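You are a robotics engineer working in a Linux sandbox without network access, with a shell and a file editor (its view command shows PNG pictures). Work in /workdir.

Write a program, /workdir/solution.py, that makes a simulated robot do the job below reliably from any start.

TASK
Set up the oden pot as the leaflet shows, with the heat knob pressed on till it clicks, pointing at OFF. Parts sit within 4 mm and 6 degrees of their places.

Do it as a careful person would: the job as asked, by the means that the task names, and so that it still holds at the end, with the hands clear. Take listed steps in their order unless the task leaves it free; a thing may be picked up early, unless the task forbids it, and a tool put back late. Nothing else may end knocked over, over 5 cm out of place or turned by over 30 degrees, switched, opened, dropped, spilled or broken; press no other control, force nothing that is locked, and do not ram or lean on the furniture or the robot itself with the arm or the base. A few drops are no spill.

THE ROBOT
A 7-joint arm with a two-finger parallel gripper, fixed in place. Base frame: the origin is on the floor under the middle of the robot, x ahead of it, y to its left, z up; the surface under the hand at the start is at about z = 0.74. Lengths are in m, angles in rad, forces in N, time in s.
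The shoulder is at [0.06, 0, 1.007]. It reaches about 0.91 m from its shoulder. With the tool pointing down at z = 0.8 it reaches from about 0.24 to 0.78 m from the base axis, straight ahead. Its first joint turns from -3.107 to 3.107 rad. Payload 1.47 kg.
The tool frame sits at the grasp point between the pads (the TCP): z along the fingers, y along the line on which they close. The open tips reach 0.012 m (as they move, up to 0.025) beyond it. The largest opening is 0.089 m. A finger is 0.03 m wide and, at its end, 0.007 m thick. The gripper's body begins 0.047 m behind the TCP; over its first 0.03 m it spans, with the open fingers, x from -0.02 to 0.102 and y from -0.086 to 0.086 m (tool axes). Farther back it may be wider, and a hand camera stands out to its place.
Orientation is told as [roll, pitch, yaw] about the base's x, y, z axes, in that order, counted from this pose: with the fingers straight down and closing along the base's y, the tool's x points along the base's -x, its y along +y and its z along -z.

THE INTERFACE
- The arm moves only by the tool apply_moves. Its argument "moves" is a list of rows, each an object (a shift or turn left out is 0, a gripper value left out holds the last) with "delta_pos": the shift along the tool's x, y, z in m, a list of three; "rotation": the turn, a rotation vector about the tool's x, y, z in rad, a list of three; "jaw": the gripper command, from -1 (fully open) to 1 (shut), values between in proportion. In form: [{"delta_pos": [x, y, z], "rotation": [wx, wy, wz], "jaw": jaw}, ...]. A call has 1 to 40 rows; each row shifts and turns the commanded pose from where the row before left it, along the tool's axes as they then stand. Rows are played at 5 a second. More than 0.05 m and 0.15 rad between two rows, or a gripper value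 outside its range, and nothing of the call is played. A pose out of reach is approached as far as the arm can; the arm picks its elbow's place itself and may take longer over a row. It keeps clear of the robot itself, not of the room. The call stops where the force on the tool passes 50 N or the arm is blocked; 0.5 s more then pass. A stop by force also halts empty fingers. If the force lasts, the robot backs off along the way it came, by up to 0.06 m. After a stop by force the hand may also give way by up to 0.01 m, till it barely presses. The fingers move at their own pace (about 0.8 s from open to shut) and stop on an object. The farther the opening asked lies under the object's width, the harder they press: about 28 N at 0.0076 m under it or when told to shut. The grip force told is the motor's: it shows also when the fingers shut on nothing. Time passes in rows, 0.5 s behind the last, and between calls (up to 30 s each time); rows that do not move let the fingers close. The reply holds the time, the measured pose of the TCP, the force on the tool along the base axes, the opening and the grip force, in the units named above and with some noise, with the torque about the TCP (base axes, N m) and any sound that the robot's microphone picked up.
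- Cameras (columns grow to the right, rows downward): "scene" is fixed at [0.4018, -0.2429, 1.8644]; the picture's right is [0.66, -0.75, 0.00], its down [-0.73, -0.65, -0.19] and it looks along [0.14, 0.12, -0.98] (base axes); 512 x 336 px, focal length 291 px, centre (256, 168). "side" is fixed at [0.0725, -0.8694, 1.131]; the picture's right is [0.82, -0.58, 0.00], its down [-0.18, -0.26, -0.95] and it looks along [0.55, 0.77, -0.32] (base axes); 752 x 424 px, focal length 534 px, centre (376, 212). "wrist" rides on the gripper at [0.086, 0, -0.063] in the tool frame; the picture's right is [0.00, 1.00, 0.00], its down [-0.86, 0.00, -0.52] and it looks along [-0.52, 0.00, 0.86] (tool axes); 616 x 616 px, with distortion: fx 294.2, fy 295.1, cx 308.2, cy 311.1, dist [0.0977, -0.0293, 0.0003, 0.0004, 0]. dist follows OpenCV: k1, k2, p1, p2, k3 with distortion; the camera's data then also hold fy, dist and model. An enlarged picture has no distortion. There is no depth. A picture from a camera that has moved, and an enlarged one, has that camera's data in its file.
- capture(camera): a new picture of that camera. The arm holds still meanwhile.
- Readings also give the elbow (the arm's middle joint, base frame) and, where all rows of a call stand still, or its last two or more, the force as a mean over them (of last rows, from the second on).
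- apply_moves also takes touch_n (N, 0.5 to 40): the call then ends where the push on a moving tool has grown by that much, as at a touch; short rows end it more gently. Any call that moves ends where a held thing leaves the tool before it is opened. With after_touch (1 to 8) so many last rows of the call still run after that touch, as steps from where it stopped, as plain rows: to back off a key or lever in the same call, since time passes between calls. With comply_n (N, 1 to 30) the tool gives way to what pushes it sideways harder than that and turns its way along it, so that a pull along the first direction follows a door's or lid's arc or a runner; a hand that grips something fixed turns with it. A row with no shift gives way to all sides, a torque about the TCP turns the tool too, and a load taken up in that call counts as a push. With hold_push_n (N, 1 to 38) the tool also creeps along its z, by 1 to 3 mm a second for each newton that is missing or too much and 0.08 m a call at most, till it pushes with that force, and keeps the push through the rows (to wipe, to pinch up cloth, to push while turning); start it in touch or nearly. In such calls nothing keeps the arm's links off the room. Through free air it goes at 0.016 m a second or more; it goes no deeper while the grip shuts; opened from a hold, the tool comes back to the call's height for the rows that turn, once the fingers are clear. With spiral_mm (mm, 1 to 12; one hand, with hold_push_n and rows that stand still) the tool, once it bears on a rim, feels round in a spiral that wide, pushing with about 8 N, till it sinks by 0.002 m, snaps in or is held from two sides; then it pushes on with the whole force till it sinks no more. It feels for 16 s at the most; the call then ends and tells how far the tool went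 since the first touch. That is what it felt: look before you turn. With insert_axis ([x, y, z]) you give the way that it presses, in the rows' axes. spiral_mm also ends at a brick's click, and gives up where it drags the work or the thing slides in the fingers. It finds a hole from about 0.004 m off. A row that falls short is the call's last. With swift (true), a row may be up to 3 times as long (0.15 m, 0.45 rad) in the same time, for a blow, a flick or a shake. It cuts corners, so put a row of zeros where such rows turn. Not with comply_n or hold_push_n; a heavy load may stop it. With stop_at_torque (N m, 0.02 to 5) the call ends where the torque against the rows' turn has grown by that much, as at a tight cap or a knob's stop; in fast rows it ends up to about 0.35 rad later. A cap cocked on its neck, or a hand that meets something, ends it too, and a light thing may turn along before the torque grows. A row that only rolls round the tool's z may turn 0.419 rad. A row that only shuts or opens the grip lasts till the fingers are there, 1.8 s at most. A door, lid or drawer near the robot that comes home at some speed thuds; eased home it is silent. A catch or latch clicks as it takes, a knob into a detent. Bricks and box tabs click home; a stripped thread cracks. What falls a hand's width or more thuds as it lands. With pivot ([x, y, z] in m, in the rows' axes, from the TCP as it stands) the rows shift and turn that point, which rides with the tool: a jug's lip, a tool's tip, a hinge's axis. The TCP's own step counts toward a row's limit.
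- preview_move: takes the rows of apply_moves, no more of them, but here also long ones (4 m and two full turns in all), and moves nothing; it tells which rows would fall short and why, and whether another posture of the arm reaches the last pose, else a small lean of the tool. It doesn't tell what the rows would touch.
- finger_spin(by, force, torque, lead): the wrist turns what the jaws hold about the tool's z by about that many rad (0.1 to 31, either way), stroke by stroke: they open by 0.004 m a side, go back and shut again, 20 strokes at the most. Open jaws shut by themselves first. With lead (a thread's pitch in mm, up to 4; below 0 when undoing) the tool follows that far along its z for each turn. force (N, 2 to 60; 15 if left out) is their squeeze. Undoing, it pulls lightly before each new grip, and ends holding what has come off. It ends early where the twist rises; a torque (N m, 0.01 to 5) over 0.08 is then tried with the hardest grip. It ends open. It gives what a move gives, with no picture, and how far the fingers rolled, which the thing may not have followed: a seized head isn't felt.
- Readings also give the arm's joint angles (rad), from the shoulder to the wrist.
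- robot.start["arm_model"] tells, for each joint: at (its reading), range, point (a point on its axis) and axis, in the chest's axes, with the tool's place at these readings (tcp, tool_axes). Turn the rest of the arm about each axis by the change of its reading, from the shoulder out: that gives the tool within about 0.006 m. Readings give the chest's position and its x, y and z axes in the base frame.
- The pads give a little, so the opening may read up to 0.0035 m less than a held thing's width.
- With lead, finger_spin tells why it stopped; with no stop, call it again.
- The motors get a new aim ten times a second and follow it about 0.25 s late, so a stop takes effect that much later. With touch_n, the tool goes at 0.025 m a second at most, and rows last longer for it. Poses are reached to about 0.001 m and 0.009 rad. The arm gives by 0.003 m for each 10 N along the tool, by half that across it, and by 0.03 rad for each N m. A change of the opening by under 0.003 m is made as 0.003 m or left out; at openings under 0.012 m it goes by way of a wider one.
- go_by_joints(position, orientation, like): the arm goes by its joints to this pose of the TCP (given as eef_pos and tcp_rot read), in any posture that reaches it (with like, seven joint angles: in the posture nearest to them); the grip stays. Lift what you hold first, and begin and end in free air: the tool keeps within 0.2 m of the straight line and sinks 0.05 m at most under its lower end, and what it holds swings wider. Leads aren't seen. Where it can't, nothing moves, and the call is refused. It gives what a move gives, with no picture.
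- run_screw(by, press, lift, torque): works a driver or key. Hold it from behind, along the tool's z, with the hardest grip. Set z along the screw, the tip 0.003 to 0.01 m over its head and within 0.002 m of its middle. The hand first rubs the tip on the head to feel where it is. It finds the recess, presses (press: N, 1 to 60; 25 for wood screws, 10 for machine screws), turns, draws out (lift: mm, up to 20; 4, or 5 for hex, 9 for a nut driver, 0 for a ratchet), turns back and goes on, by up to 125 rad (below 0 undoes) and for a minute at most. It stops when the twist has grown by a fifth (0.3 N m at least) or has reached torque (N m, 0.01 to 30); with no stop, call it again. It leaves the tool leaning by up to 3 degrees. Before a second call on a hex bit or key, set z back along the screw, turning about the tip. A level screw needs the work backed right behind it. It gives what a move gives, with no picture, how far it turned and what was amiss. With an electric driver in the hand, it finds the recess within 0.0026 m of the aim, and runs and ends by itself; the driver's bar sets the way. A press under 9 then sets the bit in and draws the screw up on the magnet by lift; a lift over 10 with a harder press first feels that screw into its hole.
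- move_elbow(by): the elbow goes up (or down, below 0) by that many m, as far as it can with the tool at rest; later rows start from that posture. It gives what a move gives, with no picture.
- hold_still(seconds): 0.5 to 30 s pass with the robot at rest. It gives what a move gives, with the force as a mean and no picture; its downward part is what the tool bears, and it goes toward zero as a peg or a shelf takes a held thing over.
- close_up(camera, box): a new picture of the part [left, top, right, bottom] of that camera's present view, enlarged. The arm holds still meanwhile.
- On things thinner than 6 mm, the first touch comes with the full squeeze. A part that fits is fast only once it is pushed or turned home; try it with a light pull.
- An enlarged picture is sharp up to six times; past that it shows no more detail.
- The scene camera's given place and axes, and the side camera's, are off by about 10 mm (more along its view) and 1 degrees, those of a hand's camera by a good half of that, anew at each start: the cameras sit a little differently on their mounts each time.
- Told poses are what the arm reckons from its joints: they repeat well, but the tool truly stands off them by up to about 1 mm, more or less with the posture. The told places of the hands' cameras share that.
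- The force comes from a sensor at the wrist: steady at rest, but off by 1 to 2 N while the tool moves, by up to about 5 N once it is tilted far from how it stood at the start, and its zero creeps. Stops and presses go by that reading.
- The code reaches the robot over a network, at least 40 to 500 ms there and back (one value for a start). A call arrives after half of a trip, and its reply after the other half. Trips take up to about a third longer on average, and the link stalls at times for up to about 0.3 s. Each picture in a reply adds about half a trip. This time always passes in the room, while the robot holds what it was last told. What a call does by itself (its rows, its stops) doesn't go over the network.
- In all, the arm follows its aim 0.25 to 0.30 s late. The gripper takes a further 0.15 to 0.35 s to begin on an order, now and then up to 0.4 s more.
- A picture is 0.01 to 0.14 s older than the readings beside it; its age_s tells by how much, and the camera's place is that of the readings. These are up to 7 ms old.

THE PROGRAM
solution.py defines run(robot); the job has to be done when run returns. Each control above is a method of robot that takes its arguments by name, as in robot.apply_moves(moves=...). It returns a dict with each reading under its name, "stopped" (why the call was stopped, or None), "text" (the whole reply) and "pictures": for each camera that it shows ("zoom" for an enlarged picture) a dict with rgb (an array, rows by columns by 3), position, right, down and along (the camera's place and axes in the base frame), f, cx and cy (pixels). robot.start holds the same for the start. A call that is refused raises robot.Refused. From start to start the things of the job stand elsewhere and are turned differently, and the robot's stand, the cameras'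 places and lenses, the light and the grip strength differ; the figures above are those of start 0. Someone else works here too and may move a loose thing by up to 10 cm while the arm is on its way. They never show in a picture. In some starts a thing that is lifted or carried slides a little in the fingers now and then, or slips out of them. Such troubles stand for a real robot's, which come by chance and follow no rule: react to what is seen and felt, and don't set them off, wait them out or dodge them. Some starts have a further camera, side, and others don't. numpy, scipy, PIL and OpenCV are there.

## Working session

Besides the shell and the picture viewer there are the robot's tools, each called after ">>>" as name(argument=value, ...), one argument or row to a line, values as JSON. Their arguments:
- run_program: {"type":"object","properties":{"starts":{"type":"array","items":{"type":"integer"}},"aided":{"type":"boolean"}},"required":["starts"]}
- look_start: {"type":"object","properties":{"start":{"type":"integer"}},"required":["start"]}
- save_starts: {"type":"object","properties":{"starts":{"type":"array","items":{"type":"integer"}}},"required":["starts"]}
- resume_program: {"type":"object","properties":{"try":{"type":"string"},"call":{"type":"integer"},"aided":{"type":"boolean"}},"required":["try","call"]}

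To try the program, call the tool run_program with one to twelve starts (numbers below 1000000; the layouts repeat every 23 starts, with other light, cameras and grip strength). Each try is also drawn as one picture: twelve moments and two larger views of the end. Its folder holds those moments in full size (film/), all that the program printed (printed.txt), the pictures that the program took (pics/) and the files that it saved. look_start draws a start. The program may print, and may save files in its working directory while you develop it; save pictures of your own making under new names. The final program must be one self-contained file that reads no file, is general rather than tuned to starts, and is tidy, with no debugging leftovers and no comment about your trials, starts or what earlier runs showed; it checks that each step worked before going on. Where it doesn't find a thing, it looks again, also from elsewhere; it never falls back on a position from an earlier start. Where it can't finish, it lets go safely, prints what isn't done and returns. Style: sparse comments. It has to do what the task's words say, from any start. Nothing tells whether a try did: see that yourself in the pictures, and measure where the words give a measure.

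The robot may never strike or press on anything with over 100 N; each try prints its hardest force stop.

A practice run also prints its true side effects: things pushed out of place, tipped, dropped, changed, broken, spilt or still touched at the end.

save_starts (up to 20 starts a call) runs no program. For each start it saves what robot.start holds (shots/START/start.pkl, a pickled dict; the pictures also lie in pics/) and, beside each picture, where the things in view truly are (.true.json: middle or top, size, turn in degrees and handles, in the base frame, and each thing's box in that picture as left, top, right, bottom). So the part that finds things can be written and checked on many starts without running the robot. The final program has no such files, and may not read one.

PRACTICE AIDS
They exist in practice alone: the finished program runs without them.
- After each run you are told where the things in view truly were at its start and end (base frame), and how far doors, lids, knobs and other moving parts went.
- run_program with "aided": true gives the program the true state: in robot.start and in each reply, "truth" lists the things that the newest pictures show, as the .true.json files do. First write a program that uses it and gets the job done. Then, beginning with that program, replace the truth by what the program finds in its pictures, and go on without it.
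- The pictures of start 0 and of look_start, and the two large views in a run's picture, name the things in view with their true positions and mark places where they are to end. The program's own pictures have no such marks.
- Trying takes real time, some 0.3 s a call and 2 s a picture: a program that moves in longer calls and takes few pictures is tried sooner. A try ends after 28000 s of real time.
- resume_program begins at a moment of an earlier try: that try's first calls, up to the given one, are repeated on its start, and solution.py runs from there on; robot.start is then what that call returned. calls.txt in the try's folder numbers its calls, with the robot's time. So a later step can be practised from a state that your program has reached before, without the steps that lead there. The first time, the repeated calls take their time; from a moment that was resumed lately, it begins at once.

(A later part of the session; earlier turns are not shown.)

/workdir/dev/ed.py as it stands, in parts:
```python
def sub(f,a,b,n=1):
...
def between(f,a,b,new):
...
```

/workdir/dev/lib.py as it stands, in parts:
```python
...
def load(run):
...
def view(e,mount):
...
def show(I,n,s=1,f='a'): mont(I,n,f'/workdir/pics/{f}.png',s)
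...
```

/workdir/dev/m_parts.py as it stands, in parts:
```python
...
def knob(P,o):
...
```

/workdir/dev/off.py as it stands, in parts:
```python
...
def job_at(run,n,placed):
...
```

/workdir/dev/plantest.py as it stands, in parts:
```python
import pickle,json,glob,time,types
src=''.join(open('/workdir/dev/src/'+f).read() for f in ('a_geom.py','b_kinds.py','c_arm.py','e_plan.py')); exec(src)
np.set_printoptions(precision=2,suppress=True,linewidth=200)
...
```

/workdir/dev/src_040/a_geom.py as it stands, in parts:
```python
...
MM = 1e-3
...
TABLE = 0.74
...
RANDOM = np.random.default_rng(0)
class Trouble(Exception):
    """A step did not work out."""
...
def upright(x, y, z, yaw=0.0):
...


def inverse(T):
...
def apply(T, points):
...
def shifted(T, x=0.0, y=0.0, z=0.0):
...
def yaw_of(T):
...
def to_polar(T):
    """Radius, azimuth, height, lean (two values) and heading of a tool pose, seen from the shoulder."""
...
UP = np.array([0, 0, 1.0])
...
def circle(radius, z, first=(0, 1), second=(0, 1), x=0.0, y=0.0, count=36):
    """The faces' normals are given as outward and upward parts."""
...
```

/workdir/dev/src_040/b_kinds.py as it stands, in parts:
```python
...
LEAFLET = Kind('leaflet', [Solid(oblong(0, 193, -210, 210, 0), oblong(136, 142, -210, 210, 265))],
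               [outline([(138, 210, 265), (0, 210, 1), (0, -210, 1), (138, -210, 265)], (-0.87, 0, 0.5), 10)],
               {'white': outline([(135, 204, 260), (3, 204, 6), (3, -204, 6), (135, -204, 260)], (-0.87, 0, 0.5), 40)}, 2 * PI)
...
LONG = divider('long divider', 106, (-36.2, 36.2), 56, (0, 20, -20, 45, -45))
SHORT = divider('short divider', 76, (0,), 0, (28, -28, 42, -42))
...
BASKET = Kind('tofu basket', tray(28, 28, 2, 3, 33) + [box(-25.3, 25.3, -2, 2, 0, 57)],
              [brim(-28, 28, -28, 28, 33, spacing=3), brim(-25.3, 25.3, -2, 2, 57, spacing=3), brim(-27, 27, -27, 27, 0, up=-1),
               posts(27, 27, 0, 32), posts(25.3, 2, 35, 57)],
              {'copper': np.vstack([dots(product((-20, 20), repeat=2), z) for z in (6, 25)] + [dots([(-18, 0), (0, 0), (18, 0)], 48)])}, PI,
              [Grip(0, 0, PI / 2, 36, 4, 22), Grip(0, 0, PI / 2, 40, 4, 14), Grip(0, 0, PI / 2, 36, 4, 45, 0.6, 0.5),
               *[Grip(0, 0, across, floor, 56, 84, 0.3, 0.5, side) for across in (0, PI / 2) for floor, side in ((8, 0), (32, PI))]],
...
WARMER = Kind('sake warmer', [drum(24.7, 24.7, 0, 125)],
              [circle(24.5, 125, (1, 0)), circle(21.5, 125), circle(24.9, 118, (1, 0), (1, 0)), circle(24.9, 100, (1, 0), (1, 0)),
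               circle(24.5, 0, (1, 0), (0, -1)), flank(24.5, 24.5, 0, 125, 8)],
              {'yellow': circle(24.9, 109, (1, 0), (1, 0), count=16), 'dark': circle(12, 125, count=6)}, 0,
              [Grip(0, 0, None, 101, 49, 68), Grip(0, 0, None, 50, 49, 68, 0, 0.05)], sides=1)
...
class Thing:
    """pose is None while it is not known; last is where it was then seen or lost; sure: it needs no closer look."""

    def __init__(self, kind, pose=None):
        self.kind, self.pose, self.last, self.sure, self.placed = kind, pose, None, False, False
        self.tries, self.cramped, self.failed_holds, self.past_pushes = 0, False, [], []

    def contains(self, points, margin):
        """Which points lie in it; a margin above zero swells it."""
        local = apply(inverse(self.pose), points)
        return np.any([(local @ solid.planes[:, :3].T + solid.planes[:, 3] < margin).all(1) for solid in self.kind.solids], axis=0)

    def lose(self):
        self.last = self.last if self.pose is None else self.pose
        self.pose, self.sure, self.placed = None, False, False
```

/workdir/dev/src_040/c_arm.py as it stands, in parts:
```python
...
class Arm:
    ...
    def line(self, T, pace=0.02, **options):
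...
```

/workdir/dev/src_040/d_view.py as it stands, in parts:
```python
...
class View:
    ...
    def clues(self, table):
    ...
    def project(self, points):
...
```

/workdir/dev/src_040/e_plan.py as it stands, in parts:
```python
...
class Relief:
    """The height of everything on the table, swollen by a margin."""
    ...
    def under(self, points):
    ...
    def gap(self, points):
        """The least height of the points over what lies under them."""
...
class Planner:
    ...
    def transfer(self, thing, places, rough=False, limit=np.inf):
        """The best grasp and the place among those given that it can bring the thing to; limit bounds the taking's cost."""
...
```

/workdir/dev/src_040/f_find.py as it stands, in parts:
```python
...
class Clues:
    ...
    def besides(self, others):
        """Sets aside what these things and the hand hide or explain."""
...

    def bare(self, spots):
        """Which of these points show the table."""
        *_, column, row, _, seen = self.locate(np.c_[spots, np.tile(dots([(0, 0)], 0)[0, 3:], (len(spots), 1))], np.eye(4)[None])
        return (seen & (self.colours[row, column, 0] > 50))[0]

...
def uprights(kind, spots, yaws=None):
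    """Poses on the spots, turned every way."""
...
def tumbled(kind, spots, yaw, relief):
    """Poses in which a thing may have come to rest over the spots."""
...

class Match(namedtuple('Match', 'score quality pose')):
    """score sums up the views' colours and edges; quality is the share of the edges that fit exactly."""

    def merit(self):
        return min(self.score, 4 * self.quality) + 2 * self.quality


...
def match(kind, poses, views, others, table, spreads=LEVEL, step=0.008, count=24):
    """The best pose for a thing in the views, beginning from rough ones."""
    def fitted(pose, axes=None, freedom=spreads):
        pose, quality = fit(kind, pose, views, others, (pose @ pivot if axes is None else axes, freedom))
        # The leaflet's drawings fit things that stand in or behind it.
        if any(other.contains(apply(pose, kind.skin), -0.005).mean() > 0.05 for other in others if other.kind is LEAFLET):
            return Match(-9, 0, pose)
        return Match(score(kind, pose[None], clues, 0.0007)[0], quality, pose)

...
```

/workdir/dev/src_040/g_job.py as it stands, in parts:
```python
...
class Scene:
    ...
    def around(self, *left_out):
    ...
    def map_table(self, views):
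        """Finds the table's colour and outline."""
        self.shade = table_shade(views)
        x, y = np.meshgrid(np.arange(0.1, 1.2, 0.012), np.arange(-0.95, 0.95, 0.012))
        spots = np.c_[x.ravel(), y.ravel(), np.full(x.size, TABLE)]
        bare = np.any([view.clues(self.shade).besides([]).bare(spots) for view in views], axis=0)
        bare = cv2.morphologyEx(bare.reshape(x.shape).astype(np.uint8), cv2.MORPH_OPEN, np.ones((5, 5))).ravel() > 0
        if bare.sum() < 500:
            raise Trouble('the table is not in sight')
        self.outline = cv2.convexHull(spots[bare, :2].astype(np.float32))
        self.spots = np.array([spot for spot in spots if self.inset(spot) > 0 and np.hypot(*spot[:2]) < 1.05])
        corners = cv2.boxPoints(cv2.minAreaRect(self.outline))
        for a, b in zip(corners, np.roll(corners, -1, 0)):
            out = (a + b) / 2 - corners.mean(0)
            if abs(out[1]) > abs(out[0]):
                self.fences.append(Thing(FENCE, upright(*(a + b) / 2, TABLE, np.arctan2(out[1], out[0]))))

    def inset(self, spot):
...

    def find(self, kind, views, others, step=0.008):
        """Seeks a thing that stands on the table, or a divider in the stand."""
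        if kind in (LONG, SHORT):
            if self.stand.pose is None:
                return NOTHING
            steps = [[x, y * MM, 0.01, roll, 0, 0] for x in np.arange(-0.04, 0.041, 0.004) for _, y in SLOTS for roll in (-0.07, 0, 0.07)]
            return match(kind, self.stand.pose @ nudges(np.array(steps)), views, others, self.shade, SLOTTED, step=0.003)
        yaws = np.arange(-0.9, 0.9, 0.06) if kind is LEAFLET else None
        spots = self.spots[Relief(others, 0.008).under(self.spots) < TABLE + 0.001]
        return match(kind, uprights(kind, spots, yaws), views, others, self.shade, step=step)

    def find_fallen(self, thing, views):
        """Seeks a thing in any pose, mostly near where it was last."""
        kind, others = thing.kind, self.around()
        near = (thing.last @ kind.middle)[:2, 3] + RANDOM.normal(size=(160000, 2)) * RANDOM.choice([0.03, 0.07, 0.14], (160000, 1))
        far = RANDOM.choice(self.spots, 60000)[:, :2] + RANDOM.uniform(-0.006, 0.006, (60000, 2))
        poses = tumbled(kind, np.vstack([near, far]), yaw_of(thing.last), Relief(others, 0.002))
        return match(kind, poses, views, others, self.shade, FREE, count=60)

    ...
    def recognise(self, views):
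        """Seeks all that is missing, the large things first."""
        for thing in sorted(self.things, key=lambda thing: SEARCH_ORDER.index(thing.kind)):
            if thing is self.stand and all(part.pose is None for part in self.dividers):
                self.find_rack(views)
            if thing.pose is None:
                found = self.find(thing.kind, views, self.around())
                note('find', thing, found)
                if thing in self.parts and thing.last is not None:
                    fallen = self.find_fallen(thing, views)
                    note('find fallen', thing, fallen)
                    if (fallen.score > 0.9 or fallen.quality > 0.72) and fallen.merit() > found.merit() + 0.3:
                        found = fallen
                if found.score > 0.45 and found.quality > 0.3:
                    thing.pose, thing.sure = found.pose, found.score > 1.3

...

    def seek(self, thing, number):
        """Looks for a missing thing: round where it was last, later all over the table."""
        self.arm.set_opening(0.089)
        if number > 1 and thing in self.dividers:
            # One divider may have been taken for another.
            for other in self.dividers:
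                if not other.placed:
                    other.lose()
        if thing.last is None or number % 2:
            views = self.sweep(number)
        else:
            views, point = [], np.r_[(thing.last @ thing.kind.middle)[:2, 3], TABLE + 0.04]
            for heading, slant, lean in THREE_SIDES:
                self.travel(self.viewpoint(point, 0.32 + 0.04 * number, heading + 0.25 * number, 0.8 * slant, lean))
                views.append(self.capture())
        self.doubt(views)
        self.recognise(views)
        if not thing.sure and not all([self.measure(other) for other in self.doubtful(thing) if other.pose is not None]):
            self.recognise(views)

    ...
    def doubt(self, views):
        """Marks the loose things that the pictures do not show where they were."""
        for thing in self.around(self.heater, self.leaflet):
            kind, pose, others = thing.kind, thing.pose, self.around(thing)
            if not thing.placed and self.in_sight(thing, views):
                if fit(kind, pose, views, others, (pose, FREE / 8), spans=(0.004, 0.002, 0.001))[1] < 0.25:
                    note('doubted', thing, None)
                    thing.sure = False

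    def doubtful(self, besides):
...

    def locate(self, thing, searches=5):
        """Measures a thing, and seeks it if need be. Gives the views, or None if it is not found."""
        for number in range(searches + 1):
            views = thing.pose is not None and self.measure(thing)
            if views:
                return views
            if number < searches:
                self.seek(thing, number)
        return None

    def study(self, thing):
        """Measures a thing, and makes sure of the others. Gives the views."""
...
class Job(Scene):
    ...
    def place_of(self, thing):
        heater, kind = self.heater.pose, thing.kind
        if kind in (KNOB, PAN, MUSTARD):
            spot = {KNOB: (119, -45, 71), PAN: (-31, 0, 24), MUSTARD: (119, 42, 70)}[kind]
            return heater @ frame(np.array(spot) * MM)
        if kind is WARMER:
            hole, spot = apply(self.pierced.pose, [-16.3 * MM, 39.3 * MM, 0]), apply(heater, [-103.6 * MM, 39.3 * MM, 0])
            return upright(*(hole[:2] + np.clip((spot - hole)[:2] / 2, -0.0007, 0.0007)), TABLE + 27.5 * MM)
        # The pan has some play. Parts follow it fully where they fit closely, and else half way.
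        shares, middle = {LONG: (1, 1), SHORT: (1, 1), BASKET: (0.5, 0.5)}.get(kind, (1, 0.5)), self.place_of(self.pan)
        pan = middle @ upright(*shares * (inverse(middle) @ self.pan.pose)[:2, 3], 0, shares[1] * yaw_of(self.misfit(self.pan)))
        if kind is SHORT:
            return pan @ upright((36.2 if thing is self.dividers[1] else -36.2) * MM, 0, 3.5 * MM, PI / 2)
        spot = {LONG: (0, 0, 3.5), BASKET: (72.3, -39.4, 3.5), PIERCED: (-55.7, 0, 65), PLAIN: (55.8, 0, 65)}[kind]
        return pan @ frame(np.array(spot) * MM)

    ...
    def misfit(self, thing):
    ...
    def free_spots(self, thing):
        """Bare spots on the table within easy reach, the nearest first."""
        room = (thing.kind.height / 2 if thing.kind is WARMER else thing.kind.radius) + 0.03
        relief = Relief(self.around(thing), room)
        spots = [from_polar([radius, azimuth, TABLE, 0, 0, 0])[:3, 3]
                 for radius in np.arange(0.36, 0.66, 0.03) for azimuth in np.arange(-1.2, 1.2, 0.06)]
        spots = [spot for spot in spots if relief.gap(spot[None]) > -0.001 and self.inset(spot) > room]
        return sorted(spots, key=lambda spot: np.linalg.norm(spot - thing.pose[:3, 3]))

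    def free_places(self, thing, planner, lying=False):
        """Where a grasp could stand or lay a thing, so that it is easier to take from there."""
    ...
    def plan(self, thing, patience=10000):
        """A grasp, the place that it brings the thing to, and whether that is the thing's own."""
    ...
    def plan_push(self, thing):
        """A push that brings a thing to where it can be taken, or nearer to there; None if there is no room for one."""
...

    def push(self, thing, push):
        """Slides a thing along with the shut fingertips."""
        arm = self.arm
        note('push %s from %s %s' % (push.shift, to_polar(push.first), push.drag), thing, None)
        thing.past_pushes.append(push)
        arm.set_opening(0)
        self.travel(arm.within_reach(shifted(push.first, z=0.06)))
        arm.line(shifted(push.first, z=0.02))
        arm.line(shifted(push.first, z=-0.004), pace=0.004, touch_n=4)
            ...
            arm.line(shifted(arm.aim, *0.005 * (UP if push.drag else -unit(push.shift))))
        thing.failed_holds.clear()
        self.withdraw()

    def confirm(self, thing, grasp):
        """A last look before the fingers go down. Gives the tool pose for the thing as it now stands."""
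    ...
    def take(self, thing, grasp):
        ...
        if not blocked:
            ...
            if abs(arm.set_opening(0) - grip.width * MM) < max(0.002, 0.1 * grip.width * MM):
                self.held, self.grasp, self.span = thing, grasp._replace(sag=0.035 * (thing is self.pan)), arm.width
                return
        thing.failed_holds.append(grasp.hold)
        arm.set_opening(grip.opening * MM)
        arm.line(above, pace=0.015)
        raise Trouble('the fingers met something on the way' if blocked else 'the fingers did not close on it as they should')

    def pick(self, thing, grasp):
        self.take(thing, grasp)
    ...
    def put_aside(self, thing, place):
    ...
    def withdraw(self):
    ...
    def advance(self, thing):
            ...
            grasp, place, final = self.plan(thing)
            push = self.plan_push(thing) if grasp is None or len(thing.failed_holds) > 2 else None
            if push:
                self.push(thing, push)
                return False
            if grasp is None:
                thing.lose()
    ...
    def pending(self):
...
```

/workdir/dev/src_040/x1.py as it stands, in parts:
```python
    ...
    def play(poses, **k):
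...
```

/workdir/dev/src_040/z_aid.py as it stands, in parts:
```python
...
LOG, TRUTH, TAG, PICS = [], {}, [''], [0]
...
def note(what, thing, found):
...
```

View /workdir/runs/040_start304/film.png

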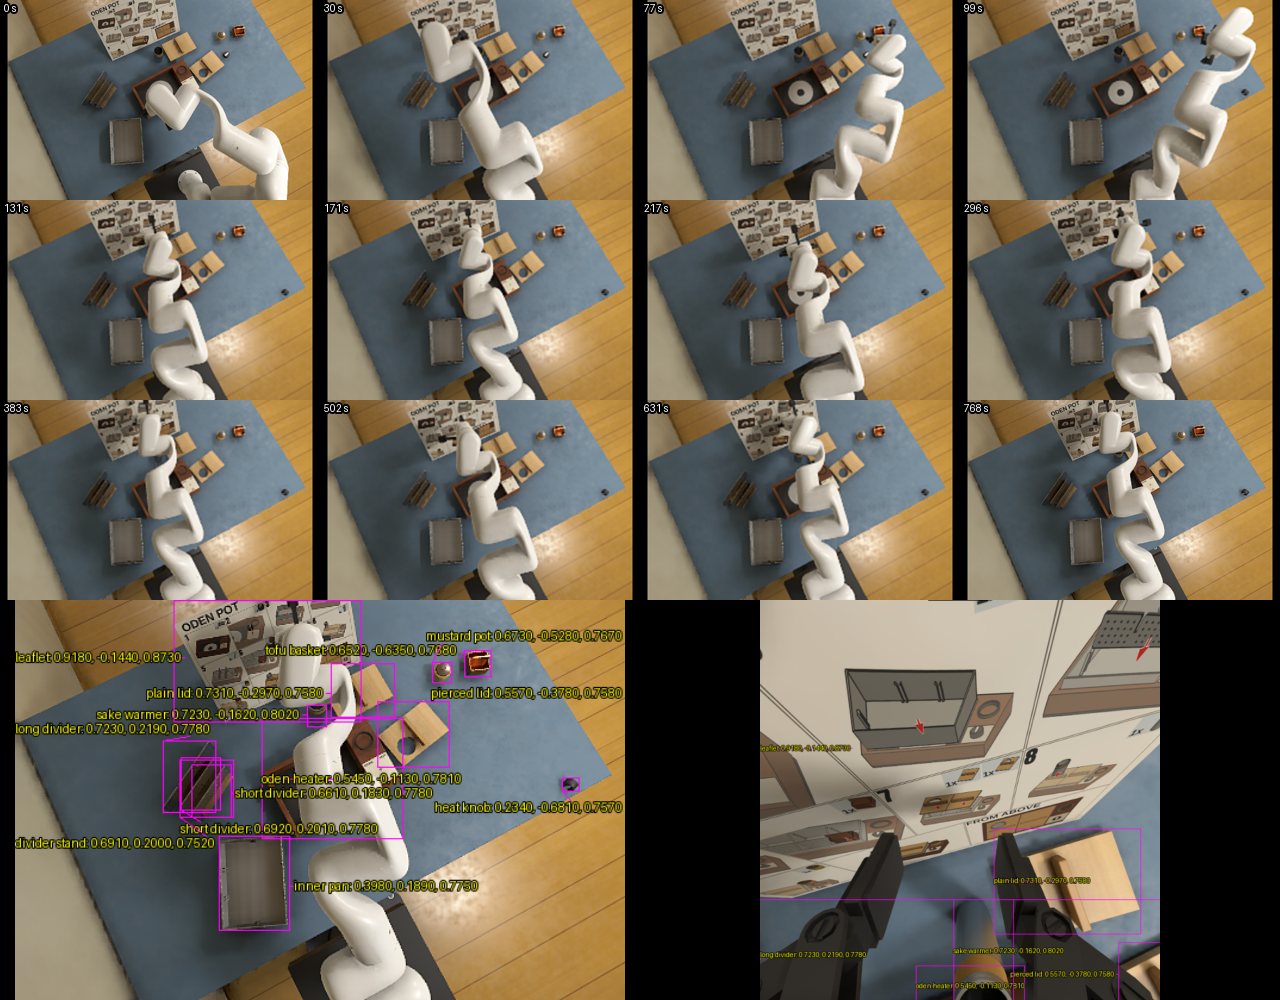

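```bash
cd /workdir/runs; grep -A200 "long divider: forced" 040_start301/dev.txt | grep -vE "tried again|: error|pot s|refit" | cut -c1-190 | head -70
```

```text
321/86 long divider: forced way
322/86 long divider: TROUBLE forced drop
334/89 long divider: find s-0.90 q0.37 err [ 2.3 72.9  0.9] y-42.4 t5/90 <<<
334/89 long divider: find fallen s2.23 q0.83 err [0.7 0.2 1.6] y-20.1 t92/90 <<<
342/91 oden heater: unwind [ 0.65  0.21 -0.85  1.3   0.15  1.71 -0.1 ]
351/95 long divider: measure free s2.68 q0.67 moved [-0.3  0.4 -2. ] err [0.6 0.4 0.4] y-19.1 t90/90 <<<
355/97 inner pan: 
355/97 long divider: TROUBLE the hand cannot get at it
366/100 long divider: find s-1.07 q0.32 err [30.4 81.9 -0.2] y-43.1 t18/90 <<<
366/100 long divider: find fallen s2.10 q0.87 err [ 0.6 -0.1  0.9] y-19.5 t91/90 <<<
380/106 long divider: measure free s2.50 q0.62 moved [ 0.1  0.6 -1.3] err [0.9 0.4 0.2] y-19.0 t90/90 <<<
380/106 long divider: push [0.02 0.01 0.  ] from [ 0.54 -0.06  0.8   0.    0.    1.94] True
402/112 long divider: measure free s2.56 q0.68 moved [-17.5  -5.9  -0.4] err [0.6 0.7 0.6] y-19.4 t90/90 <<<
402/112 long divider: push [0.02 0.01 0.  ] from [ 0.54 -0.06  0.8   0.    0.    1.93] True
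418/114 oden heater: unwind [ 0.75  0.24 -1.01  1.3   0.2   1.71 -0.14]
427/118 long divider: measure free s0.21 q0.30 moved [ -3.8 -11.1 -15.6] err [10.8 -3.4 23.1] y-22.1 t84/90 <<<
438/121 long divider: find s-0.95 q0.41 err [-2.  57.2 36.5] y-42.0 t10/90 <<<
438/121 long divider: find fallen s2.77 q0.88 err [1.  0.4 0.5] y0.3 t90/90
445/123 oden heater: unwind [ 0.57  0.18 -0.77  1.32  0.13  1.69 -0.09]
455/127 long divider: measure free s2.49 q0.64 moved [0.2 0.  0. ] err [1.2 0.5 0.5] y0.3 t90/90
455/127 long divider: TROUBLE the hand cannot get at it
468/130 long divider: find s-0.99 q0.41 err [-2.4 55.5 36.3] y-42.0 t11/90 <<<
468/130 long divider: find fallen s2.69 q0.88 err [0.9 0.2 0.5] y0.3 t90/90
475/132 oden heater: unwind [ 0.58  0.19 -0.79  1.31  0.13  1.7  -0.09]
485/136 long divider: measure free s2.30 q0.64 moved [0.2 0.4 0. ] err [1.1 0.5 0.5] y0.4 t90/90
485/136 long divider: TROUBLE the hand cannot get at it
497/139 long divider: find s-1.13 q0.40 err [-8.7 81.7 36.9] y-42.0 t10/90 <<<
497/139 long divider: find fallen s2.73 q0.89 err [1.  0.3 0.5] y0.3 t90/90
506/141 oden heater: unwind [ 0.59  0.18 -0.79  1.32  0.13  1.69 -0.09]
516/145 long divider: measure free s2.59 q0.65 moved [-0.3  0.2  0. ] err [0.8 0.5 1.1] y0.2 t89/90
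516/145 long divider: TROUBLE the hand cannot get at it
not done (the long divider would not go into its place): long divider, short divider, short divider, tofu basket, pierced lid, plain lid, sake warmer, mustard pot
517/145 oden heater: Traceback (most recent call last):
  File "solution.py", line 1920, in run
    job.set_up()
    ~~~~~~~~~~^^
  File "solution.py", line 1905, in set_up
    raise Stuck(f'the {thing.kind.name} would not go into its place')
<run_path>.Stuck: the long divider would not go into its place

519/146 oden heater: end
```

View /workdir/runs/040_start301/film.png

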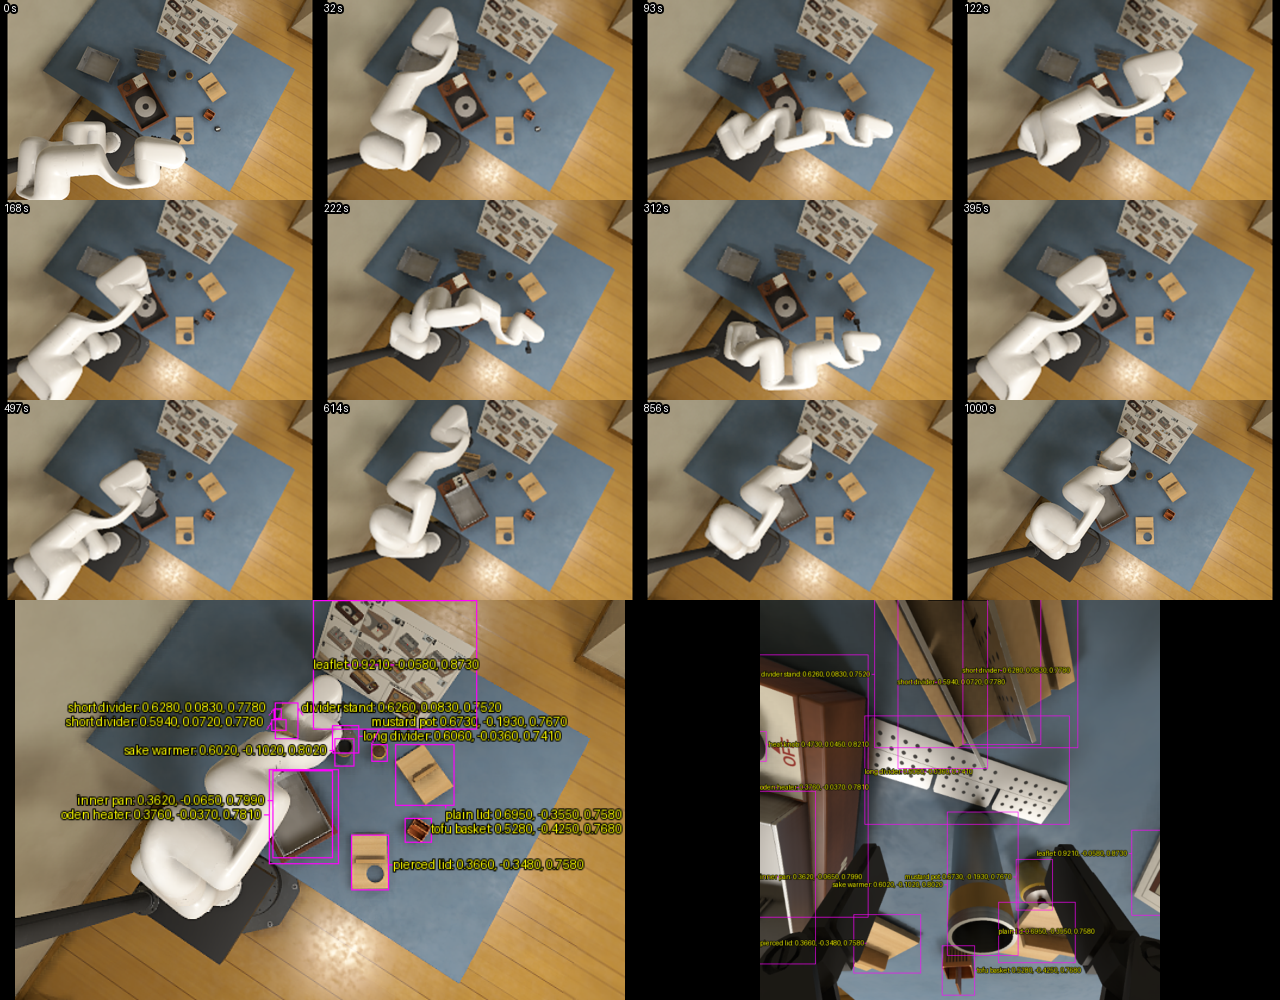

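```bash
cd /workdir/dev; cat > e1.py <<'E'
from ed import *
sub('f_find.py','''        # The leaflet's drawings fit things that stand in or behind it.
        if any(other.contains(apply(pose, kind.skin), -0.005).mean() > 0.05 for other in others if other.kind is LEAFLET):
            return Match(-9, 0, pose)
''','''        if any(drawn_on(other, kind, pose) for other in others if other.kind is LEAFLET):
            return Match(-9, 0, pose)
''')
sub('f_find.py','''class Match(namedtuple(''','''def drawn_on(leaflet, kind, pose):
    """Whether a pose has its foot on or in the leaflet, where only a drawing of the thing can be."""
    points = apply(pose, kind.skin)
    foot = points[points[:, 2] < points[:, 2].min() + 0.003]
    return leaflet.contains(foot * [1, 1, 0] + (TABLE + 0.006) * UP, -0.005).any()


class Match(namedtuple(''')
sub('g_job.py','''        poses = tumbled(kind, np.vstack([near, far]), yaw_of(thing.last), Relief(others, 0.002))
''','''        spots = np.vstack([near, far])
        spots = spots[Relief([other for other in others if other is self.leaflet], 0).under(spots) < TABLE + 0.03]
        poses = tumbled(kind, spots, yaw_of(thing.last), Relief(others, 0.002))
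''')
sub('b_kinds.py','''self.tries, self.cramped, self.failed_holds, self.past_pushes = 0, False, [], []''','''self.tries, self.searches, self.cramped, self.failed_holds, self.past_pushes = 0, 0, False, [], []''')
sub('g_job.py','''    def seek(self, thing, number):
        """Looks for a missing thing: round where it was last, later all over the table."""
''','''    def seek(self, thing):
        """Looks for a missing thing: by turns round where it was last and all over the table."""
        number, thing.searches = thing.searches % 6, thing.searches + 1
''')
sub('g_job.py','''                self.seek(thing, number)
''','''                self.seek(thing)
''')
sub('g_job.py','''                self.held, self.grasp, self.span = thing, grasp._replace(sag=0.035 * (thing is self.pan)), arm.width
''','''                self.held, self.grasp, self.span = thing, grasp._replace(sag=0.035 * (thing is self.pan)), arm.width
                thing.searches = 0
''')
sub('g_job.py','''        arm.line(above, pace=0.015)
        raise Trouble(''','''        arm.line(above, pace=0.015)
        if len(thing.failed_holds) % 4 == 0:
            thing.lose()
        raise Trouble(''')
between('g_job.py','''        if kind is WARMER:
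            hole''','''        if kind is SHORT:
            return pan @''','''        if kind is WARMER:
            spot = apply(heater, [-103.6 * MM, 39.3 * MM, 0])
            hole = apply(self.pierced.pose, [-16.3 * MM, 39.3 * MM, 0]) if self.pierced.placed else spot
            return upright(*(hole[:2] + np.clip((spot - hole)[:2] / 2, -0.0007, 0.0007)), TABLE + 27.5 * MM)
        pan = self.place_of(self.pan)
        if self.pan.placed:
            # The pan has some play. Parts follow it fully where they fit closely, and else half way.
            shares = {LONG: (1, 1), SHORT: (1, 1), BASKET: (0.5, 0.5)}.get(kind, (1, 0.5))
            pan = pan @ upright(*shares * (inverse(pan) @ self.pan.pose)[:2, 3], 0, shares[1] * yaw_of(self.misfit(self.pan)))
''')
sub('g_job.py','''        """Bare spots on the table within easy reach, the nearest first."""
        room = (thing.kind.height / 2 if thing.kind is WARMER else thing.kind.radius) + 0.03
        relief = Relief(self.around(thing), room)
''','''        """Bare spots on the table within easy reach and well away from the part whose turn it is, the nearest first."""
        room, due = (thing.kind.height / 2 if thing.kind is WARMER else thing.kind.radius) + 0.03, self.pending()[0]
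        relief = Relief(self.around(thing), room)
''')
sub('g_job.py','''        spots = [spot for spot in spots if relief.gap(spot[None]) > -0.001 and self.inset(spot) > room]
''','''        spots = [spot for spot in spots if relief.gap(spot[None]) > -0.001 and self.inset(spot) > room]
        if due is not thing and due.pose is not None:
            spots = [spot for spot in spots if np.linalg.norm(spot - due.pose[:3, 3]) > room + 0.17]
''')
sub('g_job.py','''    def push(self, thing, push):
        """Slides a thing along with the shut fingertips."""
        arm = self.arm
''','''    def set_aside(self, part):
        """Takes a part out of the way before its turn; tells whether that could be done."""
        self.study(part)
        planner = self.planner(part)
        grasp, place = planner.transfer(part, self.free_places(part, planner), rough=True)
        note('aside %s' % (grasp and place[:3, 3]), part, None)
        if grasp:
            self.pick(part, grasp)
            self.put_aside(part, place)
            part.sure = False
        return grasp is not None

    def make_room(self, thing):
        """Sets a neighbour aside or pushes the thing, so that the hand can get at it. Tells whether it did either."""
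        def distance(part):
            return np.linalg.norm(apply(thing.pose, thing.kind.skin)[:, :2] - part.pose[:2, 3], axis=1).min() - part.kind.radius

        near = [part for part in self.around(thing, *self.dividers) if part in self.pending() and distance(part) < part.kind.height + 0.02]
        near.sort(key=lambda part: distance(part) - part.kind.height)
        for part in near:
            pose, part.pose = part.pose, None
            grasp, part.pose = self.plan(thing, 2500)[0], pose
            if grasp and self.set_aside(part):
                return True
        return self.push(thing) or any(map(self.set_aside, near))

    def push(self, thing):
        """Slides a thing along with the shut fingertips; tells whether there was room for that."""
        arm, push = self.arm, self.plan_push(thing)
        if push is None:
            return False
''')
sub('g_job.py','''        thing.failed_holds.clear()
        self.withdraw()
''','''        thing.failed_holds.clear()
        self.withdraw()
        return True
''')
sub('g_job.py','''            push = self.plan_push(thing) if grasp is None or len(thing.failed_holds) > 2 else None
            if push:
                self.push(thing, push)
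                return False
''','''            if self.make_room(thing) if grasp is None else len(thing.failed_holds) > 2 and self.push(thing):
                return False
''')
E
python e1.py; grep -n "def plan_push" -A14 src/g_job.py | head -20; cat > t56.py <<'E'
from off import *
import time
P=load('040_start304'); j=job_at('040_start304',66,0); j.shade=[e for e in P if 'shade' in e][-1]['shade']
V=[view(P[i],j.mount) for i in (20,21,22)]; LOG[:]=P[20:23]
j.knob.pose=None; j.knob.last=upright(.5,-.45,.85)
for k in range(3):
    j.knob.pose=None; j.recognise(V)
for n in (355,455):
    j=job_at('040_start301',n,2); j.study=lambda t:None; j.pick=lambda t,g:print('pick',t.kind.name,to_polar(g.tool)); j.put_aside=lambda t,p:setattr(t,'pose',p)
    j.travel=lambda T:1/0
    t0=time.time(); print(j.plan(j.dividers[0])[0] is not None); print(j.make_room(j.dividers[0]),time.time()-t0); g=j.plan(j.dividers[0])[0]; print(g and g.grip)
E
python t56.py
```

```text
528:    def plan_push(self, thing):
529-        """A push that brings a thing to where it can be taken, or nearer to there; None if there is no room for one."""
530-        pose, spots = thing.pose, np.array(self.free_spots(thing)).reshape(-1, 3)
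531-        pushes = self.planner(thing).pushes(thing)
532-        pushes.sort(key=lambda push: np.linalg.norm(spots - (pose @ thing.kind.middle)[:3, 3] - push.shift, axis=1).min(initial=1)
533-                    + 0.4 * np.linalg.norm(push.shift))
534-        for push in pushes[:12]:
535-            thing.pose = shifted(pose, *push.shift)
536-            grasp, thing.pose = self.plan(thing, 2500)[0], pose
537-            if grasp:
538-                return push
539-        return pushes[0] if pushes else None
540-
541-    def set_aside(self, part):
542-        """Takes a part out of the way before its turn; tells whether that could be done."""
3/-1 heat knob: find s0.09 q0.00 err [402.7 432.5  -7.4] y52.4 t0/90 <<<
3/-1 heat knob: find fallen s0.69 q0.58 err [362.2 514.5  40.5] y-43.8 t124/90 <<<
3/-1 heat knob: find s-0.09 q0.59 err [-10.7  -8.5  -7.4] y-98.8 t0/90 <<<
3/-1 heat knob: find fallen s0.78 q0.65 err [564.1 376.1  12. ] y-102.4 t141/90 <<<
3/-1 heat knob: find s-0.32 q0.31 err [175.1 952.6  -7.4] y76.2 t0/90 <<<
3/-1 heat knob: find fallen s0.77 q0.65 err [564.3 376.3  11.9] y176.7 t142/90 <<<Traceback (most recent call last):
  File "/workdir/dev/t56.py", line 11, in <module>
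    t0=time.time(); print(j.plan(j.dividers[0])[0] is not None); print(j.make_room(j.dividers[0]),time.time()-t0); g=j.plan(j.dividers[0])[0]; print(g and g.grip)
                          ~~~~~~^^^^^^^^^^^^^^^
  File "g_job.py", line 520, in plan
  File "e_plan.py", line 116, in transfer
  File "e_plan.py", line 51, in grasps
  File "a_geom.py", line 73, in tilt_of
TypeError: 'NoneType' object is not subscriptable
```

```bash
cd /workdir/dev; cat > e1.py <<'E'
from ed import *
sub('f_find.py','''    def bare(self, spots):
        """Which of these points show the table."""''','''    def bareness(self, spots):
        """For each point: 1 where it shows the table, -1 where it shows something else, 0 where it is not seen."""''')
sub('f_find.py','''        return (seen & (self.colours[row, column, 0] > 50))[0]''','''        return (seen * np.where(self.colours[row, column, 0] > 50, 1, -1))[0]''')
sub('g_job.py','''.besides([]).bare(spots) for view''','''.besides([]).bareness(spots) > 0 for view''')
sub('g_job.py','''        """Seeks a thing in any pose, mostly near where it was last."""''','''        """Seeks a thing in any pose: near where it was last, and wherever something unknown covers the table."""''')
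sub('g_job.py','''        far = RANDOM.choice(self.spots, 60000)[:, :2] + RANDOM.uniform(-0.006, 0.006, (60000, 2))
''','''        bareness = np.array([view.clues(self.shade).besides(others).bareness(self.spots) for view in views])
        odds = 1 + 100 * ((bareness.min(0) < 0) & (bareness.max(0) <= 0))
        far = RANDOM.choice(self.spots, 80000, p=odds / odds.sum())[:, :2] + RANDOM.uniform(-0.008, 0.008, (80000, 2))
''')
E
python e1.py; sed -i 's/for n in (355,455)/for n in (351,454)/' t56.py; cat >> t56.py <<'E'
j=job_at('040_start304',66,0); j.knob.pose=None
b=np.array([v.clues(j.shade).besides(j.around()).bareness(j.spots) for v in V]); odd=(b.min(0)<0)&(b.max(0)<=0); print(odd.sum(),len(odd))
I=[]
for v in V:
    img=v.rgb[:,:,::-1].copy()
    for u in v.project(j.spots[odd]): cv2.circle(img,tuple(u.astype(int)),1,(0,0,255),-1)
    I.append(img)
show(I,3,.9)
E
rm -f ../pics/a.png; python t56.py
```

```text
3/-1 heat knob: find s0.09 q0.00 err [402.7 432.5  -7.4] y52.4 t0/90 <<<
3/-1 heat knob: find fallen s0.43 q0.82 err [560.2 350.9  43.1] y115.6 t101/90 <<<
3/-1 heat knob: find s0.03 q0.10 err [172.9 960.7  -7.4] y77.0 t0/90 <<<
3/-1 heat knob: find fallen s0.59 q0.67 err [-0.9 -3.3 -1.2] y37.9 t91/90 <<<
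3/-1 heat knob: find s-0.10 q0.59 err [-10.8  -8.1  -7.4] y-94.5 t0/90 <<<
3/-1 heat knob: find fallen s0.62 q0.71 err [541.6 340.3  57.4] y104.7 t78/90 <<<
False
3/-1 sake warmer: aside [ 0.55 -0.29  0.74]
pick sake warmer [ 0.55 -0.19  0.86 -0.    0.   -0.  ]
True 5.776749849319458
Grip(x=-45, y=0, across=1.5707963267948966, floor=27.7, width=56, opening=68, slack=0, rough=2, side=1.5707963267948966)
False
3/-1 sake warmer: aside [ 0.55 -0.29  0.74]
pick sake warmer [ 0.55 -0.19  0.86 -0.    0.   -0.  ]
True 9.899625301361084
None
67 7241
```

View /workdir/pics/a.png

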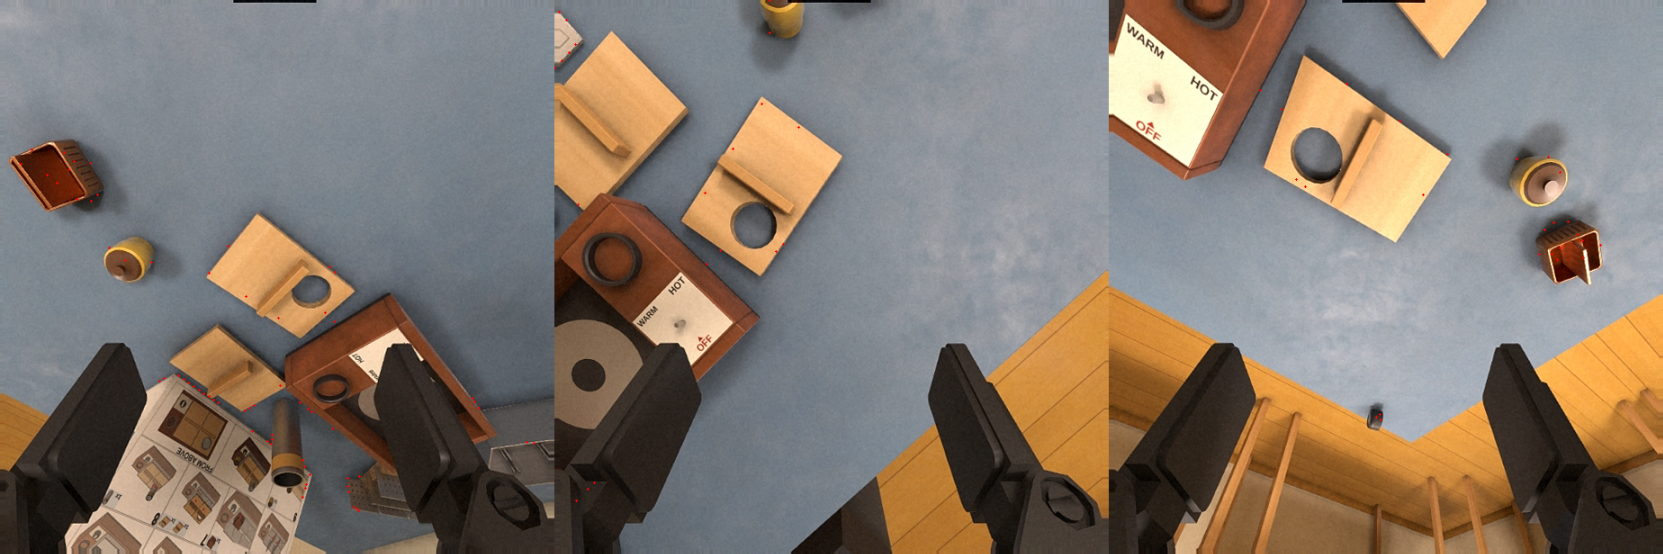

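```bash
cd /workdir/dev; cat > e1.py <<'E'
from ed import *
between('b_kinds.py','''    def lose(self):''','''        self.pose, self.sure, self.placed = None''','''    def doubt(self):
        if self.sure or self.last is None:
            self.last = self.pose
        self.sure = False

    def lose(self):
        self.doubt()
''')
sub('b_kinds.py','self.pose, self.sure, self.placed = None, False, False','self.pose, self.placed = None, False')
sub('b_kinds.py','last is where it was then seen or lost;','last is where it was last known to be;')
sub('g_job.py','''                    thing.sure = False
''','''                    thing.doubt()
''')
sub('g_job.py','''            part.sure = False
''','''            part.doubt()
''')
sub('g_job.py','''        odds = 1 + 100 * ((bareness.min(0) < 0) & (bareness.max(0) <= 0))
''','''        odds = 1 + 200 * ((bareness.min(0) < 0) & (bareness.max(0) <= 0) & self.unoccupied(others))
''')
sub('g_job.py','''        spots = self.spots[Relief(others, 0.008).under(self.spots) < TABLE + 0.001]
        return match(kind, uprights(kind, spots, yaws), views''','''        return match(kind, uprights(kind, self.spots[self.unoccupied(others)], yaws), views''')
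sub('g_job.py','''    def find(self, kind, views''','''    def unoccupied(self, others):
        """Which spots of the table lie clear of these things."""
        return Relief(others, 0.008).under(self.spots) < TABLE + 0.001

    def find(self, kind, views''')
sub('g_job.py','''(fallen.score > 0.9 or fallen.quality > 0.72) and''','''(fallen.score > 0.9 or fallen.merit() > 1.85) and''')
sub('g_job.py','''def locate(self, thing, searches=5):''','''def locate(self, thing, searches=9):''')
E
python e1.py; grep -n "\.sure\b" src/g_job.py | cut -c1-150; cat > t56.py <<'E'
from off import *
import time
P=load('040_start304'); j=job_at('040_start304',66,0); j.shade=[e for e in P if 'shade' in e][-1]['shade']
V=[view(P[i],j.mount) for i in (20,21,22)]; LOG[:]=P[20:23]
j.knob.pose=None; j.knob.last=upright(.5,-.45,.85)
for k in range(4):
    j.knob.pose=None; j.recognise(V)
for n in (454,):
    j=job_at('040_start301',n,2); j.study=lambda t:None; j.pick=lambda t,g:print('pick',t.kind.name,to_polar(g.tool)); j.put_aside=lambda t,p:setattr(t,'pose',p)
    def push(t):
        p=j.plan_push(t); print('push',p and (p.shift,p.drag))
        if p: t.pose=shifted(t.pose,*p.shift)
        return bool(p)
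    j.push=push
    for k in range(4):
        g=j.plan(j.dividers[0])[0]; print(g and g.grip)
        if g or not j.make_room(j.dividers[0]): break
E
python t56.py
```

```text
193:            self.stand.pose, self.stand.sure = found.pose, True
195:                part.pose, part.sure = found.pose @ frame((0, y * MM, 0.01), turn([-0.07, 0, 0])), True
211:                    thing.pose, thing.sure = found.pose, found.score > 1.3
315:                thing.pose, thing.sure = found.pose, True
322:            thing.pose, thing.sure = found.pose, True
345:        if not thing.sure and not all([self.measure(other) for other in self.doubtful(thing) if other.pose is not None]):
362:        return [thing for thing in [self.stand] + self.parts if not thing.sure and thing is not besides]
3/-1 heat knob: find s0.09 q0.00 err [402.7 432.5  -7.4] y52.4 t0/90 <<<
3/-1 heat knob: find fallen s0.71 q0.34 err [306.  493.3  60.2] y-140.2 t57/90 <<<
3/-1 heat knob: find s-0.09 q0.60 err [-10.7  -8.5  -7.4] y-99.0 t0/90 <<<
3/-1 heat knob: find fallen s0.46 q0.45 err [307.3 493.6  60.2] y-84.2 t56/90 <<<
3/-1 heat knob: find s-0.10 q0.59 err [-10.8  -8.1  -7.4] y-94.3 t0/90 <<<
3/-1 heat knob: find fallen s0.45 q0.65 err [370.2 524.8  27.7] y-43.6 t123/90 <<<
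3/-1 heat knob: find s-0.08 q0.61 err [-10.7  -8.6  -7.4] y-98.5 t0/90 <<<
3/-1 heat knob: find fallen s0.55 q0.49 err [304.8 489.7  66.1] y-26.9 t55/90 <<<
None
push None
3/-1 sake warmer: aside [ 0.55 -0.29  0.74]
pick sake warmer [ 0.55 -0.19  0.86 -0.    0.   -0.  ]
None
push (array([ 0.02, -0.01,  0.  ]), True)
Grip(x=-45, y=0, across=1.5707963267948966, floor=27.7, width=56, opening=68, slack=0, rough=2, side=1.5707963267948966)
```

```bash
cd /workdir/dev; cat src/x_resume.py; cat build.sh; sed -n 50,60p ../runs/040_start304/calls.txt; sed -n 318,326p ../runs/040_start301/calls.txt
```

```text
def _run(robot):
    import glob, os
    s = robot.start
    for f in sorted(glob.glob('/workdir/runs/*/log.pkl')):
        if not any(k in f for k in open('/workdir/dev/resume.txt').read().split()): continue
        L = pickle.load(open(f, 'rb')); hit = [i for i, e in enumerate(L) if 'eef_pos' in e and abs(e['t'] - s['t']) < .3 and np.allclose(e['eef_pos'], s['eef_pos'], atol=5e-4)]
        if hit: break
    e = [e for e in L[hit[0]:] if 'world' in e][0]
    if 'arm_model' not in s:
        s0 = pickle.load(open('/workdir/shots/%d/start.pkl' % (int(f.split('start')[1].split('/')[0]) % 23), 'rb')); print('model from shots')
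        robot.start = dict(s, arm_model=s0['arm_model'])
    job = Job(robot); job.mount[:] = e['mount']; job.shade = e['shade']
    for t, (n, p) in zip(job.things, e['world']): t.pose = p
    for t in job.parts:
        t.placed = bool(t.pose is not None and np.linalg.norm(job.misfit(t)[:3, 3]) < .004)
        if not t.placed: break
    def survey():
        job.map_table(job.sweep(0))
    job.survey = survey
    stop = job.pending()[0]; pend = job.pending
    job.pending = lambda: [] if stop.placed else pend()
    try: job.set_up()
    except (Trouble, Stuck, robot.Refused) as reason:
        job.free_hand(); print(f'not done ({reason})')
    job.capture()
cd /workdir/dev/src && cat [a-g]_*.py z_aid.py $1 zz_run.py > /workdir/solution.py && python -c "import ast;ast.parse(open('/workdir/solution.py').read())" && python -m pyflakes /workdir/solution.py 2>/dev/null | head
50 83.0 s apply_moves
51 85.0 s apply_moves
52 85.8 s apply_moves
53 86.7 s apply_moves
54 88.3 s apply_moves
55 89.5 s apply_moves
56 92.8 s apply_moves
57 93.6 s apply_moves
58 95.4 s apply_moves
59 99.2 s apply_moves
60 100.0 s apply_moves
318 586.4 s apply_moves
319 587.4 s apply_moves
320 589.2 s apply_moves
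321 590.6 s apply_moves
322 594.8 s apply_moves
323 595.8 s apply_moves
324 597.9 s apply_moves
325 600.7 s apply_moves
326 601.8 s apply_moves
```

```bash
cd /workdir/dev; python - <<'E'
from ed import *
sub('x_resume.py',"e['world']): t.pose = p\n","e['world']): t.pose, t.sure, t.last = p, p is not None, None if p is not None else upright(*job.arm.pose[:3, 3])\n")
E
echo "040_start304 040_start301" > resume.txt; sh build.sh x_resume.py
```

```text
(no output)
```

>>> resume_program(
  try="runs/040_start304",
  call=58,
  aided=true,
)

```text
start 304: the program ran to its end; ended at 303 s after 133 calls; force stops 0; side effects: none; picture: runs/041_start304/film.png
truly, at the start (base frame, m): oden heater middle [0.545, -0.113, 0.781], turned -89.0 degrees; inner pan middle [0.398, 0.189, 0.775], turned -23.0 degrees; long divider middle [0.723, 0.219, 0.778], turned -60.0 degrees; short divider middle [0.661, 0.183, 0.778], turned -60.0 degrees; short divider middle [0.692, 0.201, 0.778], turned -60.0 degrees; tofu basket middle [0.652, -0.635, 0.768], turned 69.0 degrees; pierced lid middle [0.557, -0.378, 0.758], turned 11.0 degrees; plain lid middle [0.731, -0.297, 0.758], turned 1.0 degrees; sake warmer middle [0.723, -0.162, 0.802], turned 11.0 degrees; mustard pot middle [0.673, -0.528, 0.767], turned 118.0 degrees; heat knob middle [0.567, -0.509, 0.75], turned 17.0 degrees; divider stand middle [0.691, 0.2, 0.752], turned -60.0 degrees
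truly, at the end (base frame, m): oden heater middle [0.545, -0.113, 0.781], turned -89.0 degrees; inner pan middle [0.398, 0.189, 0.775], turned -23.0 degrees; long divider middle [0.723, 0.219, 0.778], turned -60.0 degrees; short divider middle [0.661, 0.183, 0.778], turned -60.0 degrees; short divider middle [0.692, 0.201, 0.778], turned -60.0 degrees; tofu basket middle [0.652, -0.635, 0.768], turned 69.0 degrees; pierced lid middle [0.557, -0.378, 0.758], turned 11.0 degrees; plain lid middle [0.731, -0.297, 0.758], turned 1.0 degrees; sake warmer middle [0.723, -0.162, 0.802], turned 11.0 degrees; mustard pot middle [0.673, -0.528, 0.767], turned 118.0 degrees; heat knob middle [0.502, -0.233, 0.821], turned -89.0 degrees; leaflet middle [0.918, -0.144, 0.873], turned -93.0 degrees
real 156 cpu 24 calls 133 MB 307
```

>>> resume_program(
  try="runs/040_start301",
  call=324,
  aided=true,
)

```text
start 301: the program ran to its end; ended at 2108 s after 810 calls; force stops 0; side effects: none; picture: runs/042_start301/film.png
truly, at the start (base frame, m): oden heater middle [0.376, -0.037, 0.781], turned 61.0 degrees; inner pan middle [0.422, 0.324, 0.775], turned 99.0 degrees; long divider middle [0.662, 0.095, 0.778], turned -71.0 degrees; short divider middle [0.594, 0.072, 0.778], turned -71.0 degrees; short divider middle [0.628, 0.083, 0.778], turned -71.0 degrees; tofu basket middle [0.528, -0.425, 0.768], turned -92.0 degrees; pierced lid middle [0.366, -0.348, 0.758], turned 123.0 degrees; plain lid middle [0.695, -0.355, 0.758], turned 155.0 degrees; sake warmer middle [0.602, -0.102, 0.802], turned 159.0 degrees; mustard pot middle [0.673, -0.193, 0.767], turned -170.0 degrees; heat knob middle [0.482, -0.516, 0.75], turned 48.0 degrees
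truly, at the end (base frame, m): oden heater middle [0.376, -0.037, 0.781], turned 61.0 degrees; inner pan middle [0.359, -0.064, 0.799], turned 61.0 degrees; long divider middle [0.273, -0.126, 0.835], turned -91.0 degrees; short divider middle [0.594, 0.072, 0.778], turned -71.0 degrees; short divider middle [0.628, 0.083, 0.778], turned -71.0 degrees; tofu basket middle [0.528, -0.425, 0.768], turned -92.0 degrees; pierced lid middle [0.366, -0.348, 0.758], turned 123.0 degrees; plain lid middle [0.695, -0.355, 0.758], turned 155.0 degrees; sake warmer middle [0.548, -0.293, 0.802], turned 168.0 degrees; mustard pot middle [0.673, -0.193, 0.767], turned -170.0 degrees; heat knob middle [0.472, 0.045, 0.821], turned 62.0 degrees
real 1302 cpu 120 calls 809 MB 349; 157/31 long divider: TROUBLE it does not go in; 319/61 long divider: TROUBLE the arm could not unwind; 353/68 long divider: TROUBLE the arm could not unwind; 386/75 long divider: TROUBLE the arm could not unwind; 421/82 long divider: TROUBLE the arm could not unwind; 455/89 long divider: TROUBLE the arm could not unwind; 488/96 long divider: TROUBLE the arm could not unwind; 521/103 long divider: TROUBLE the arm could not unwind
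```

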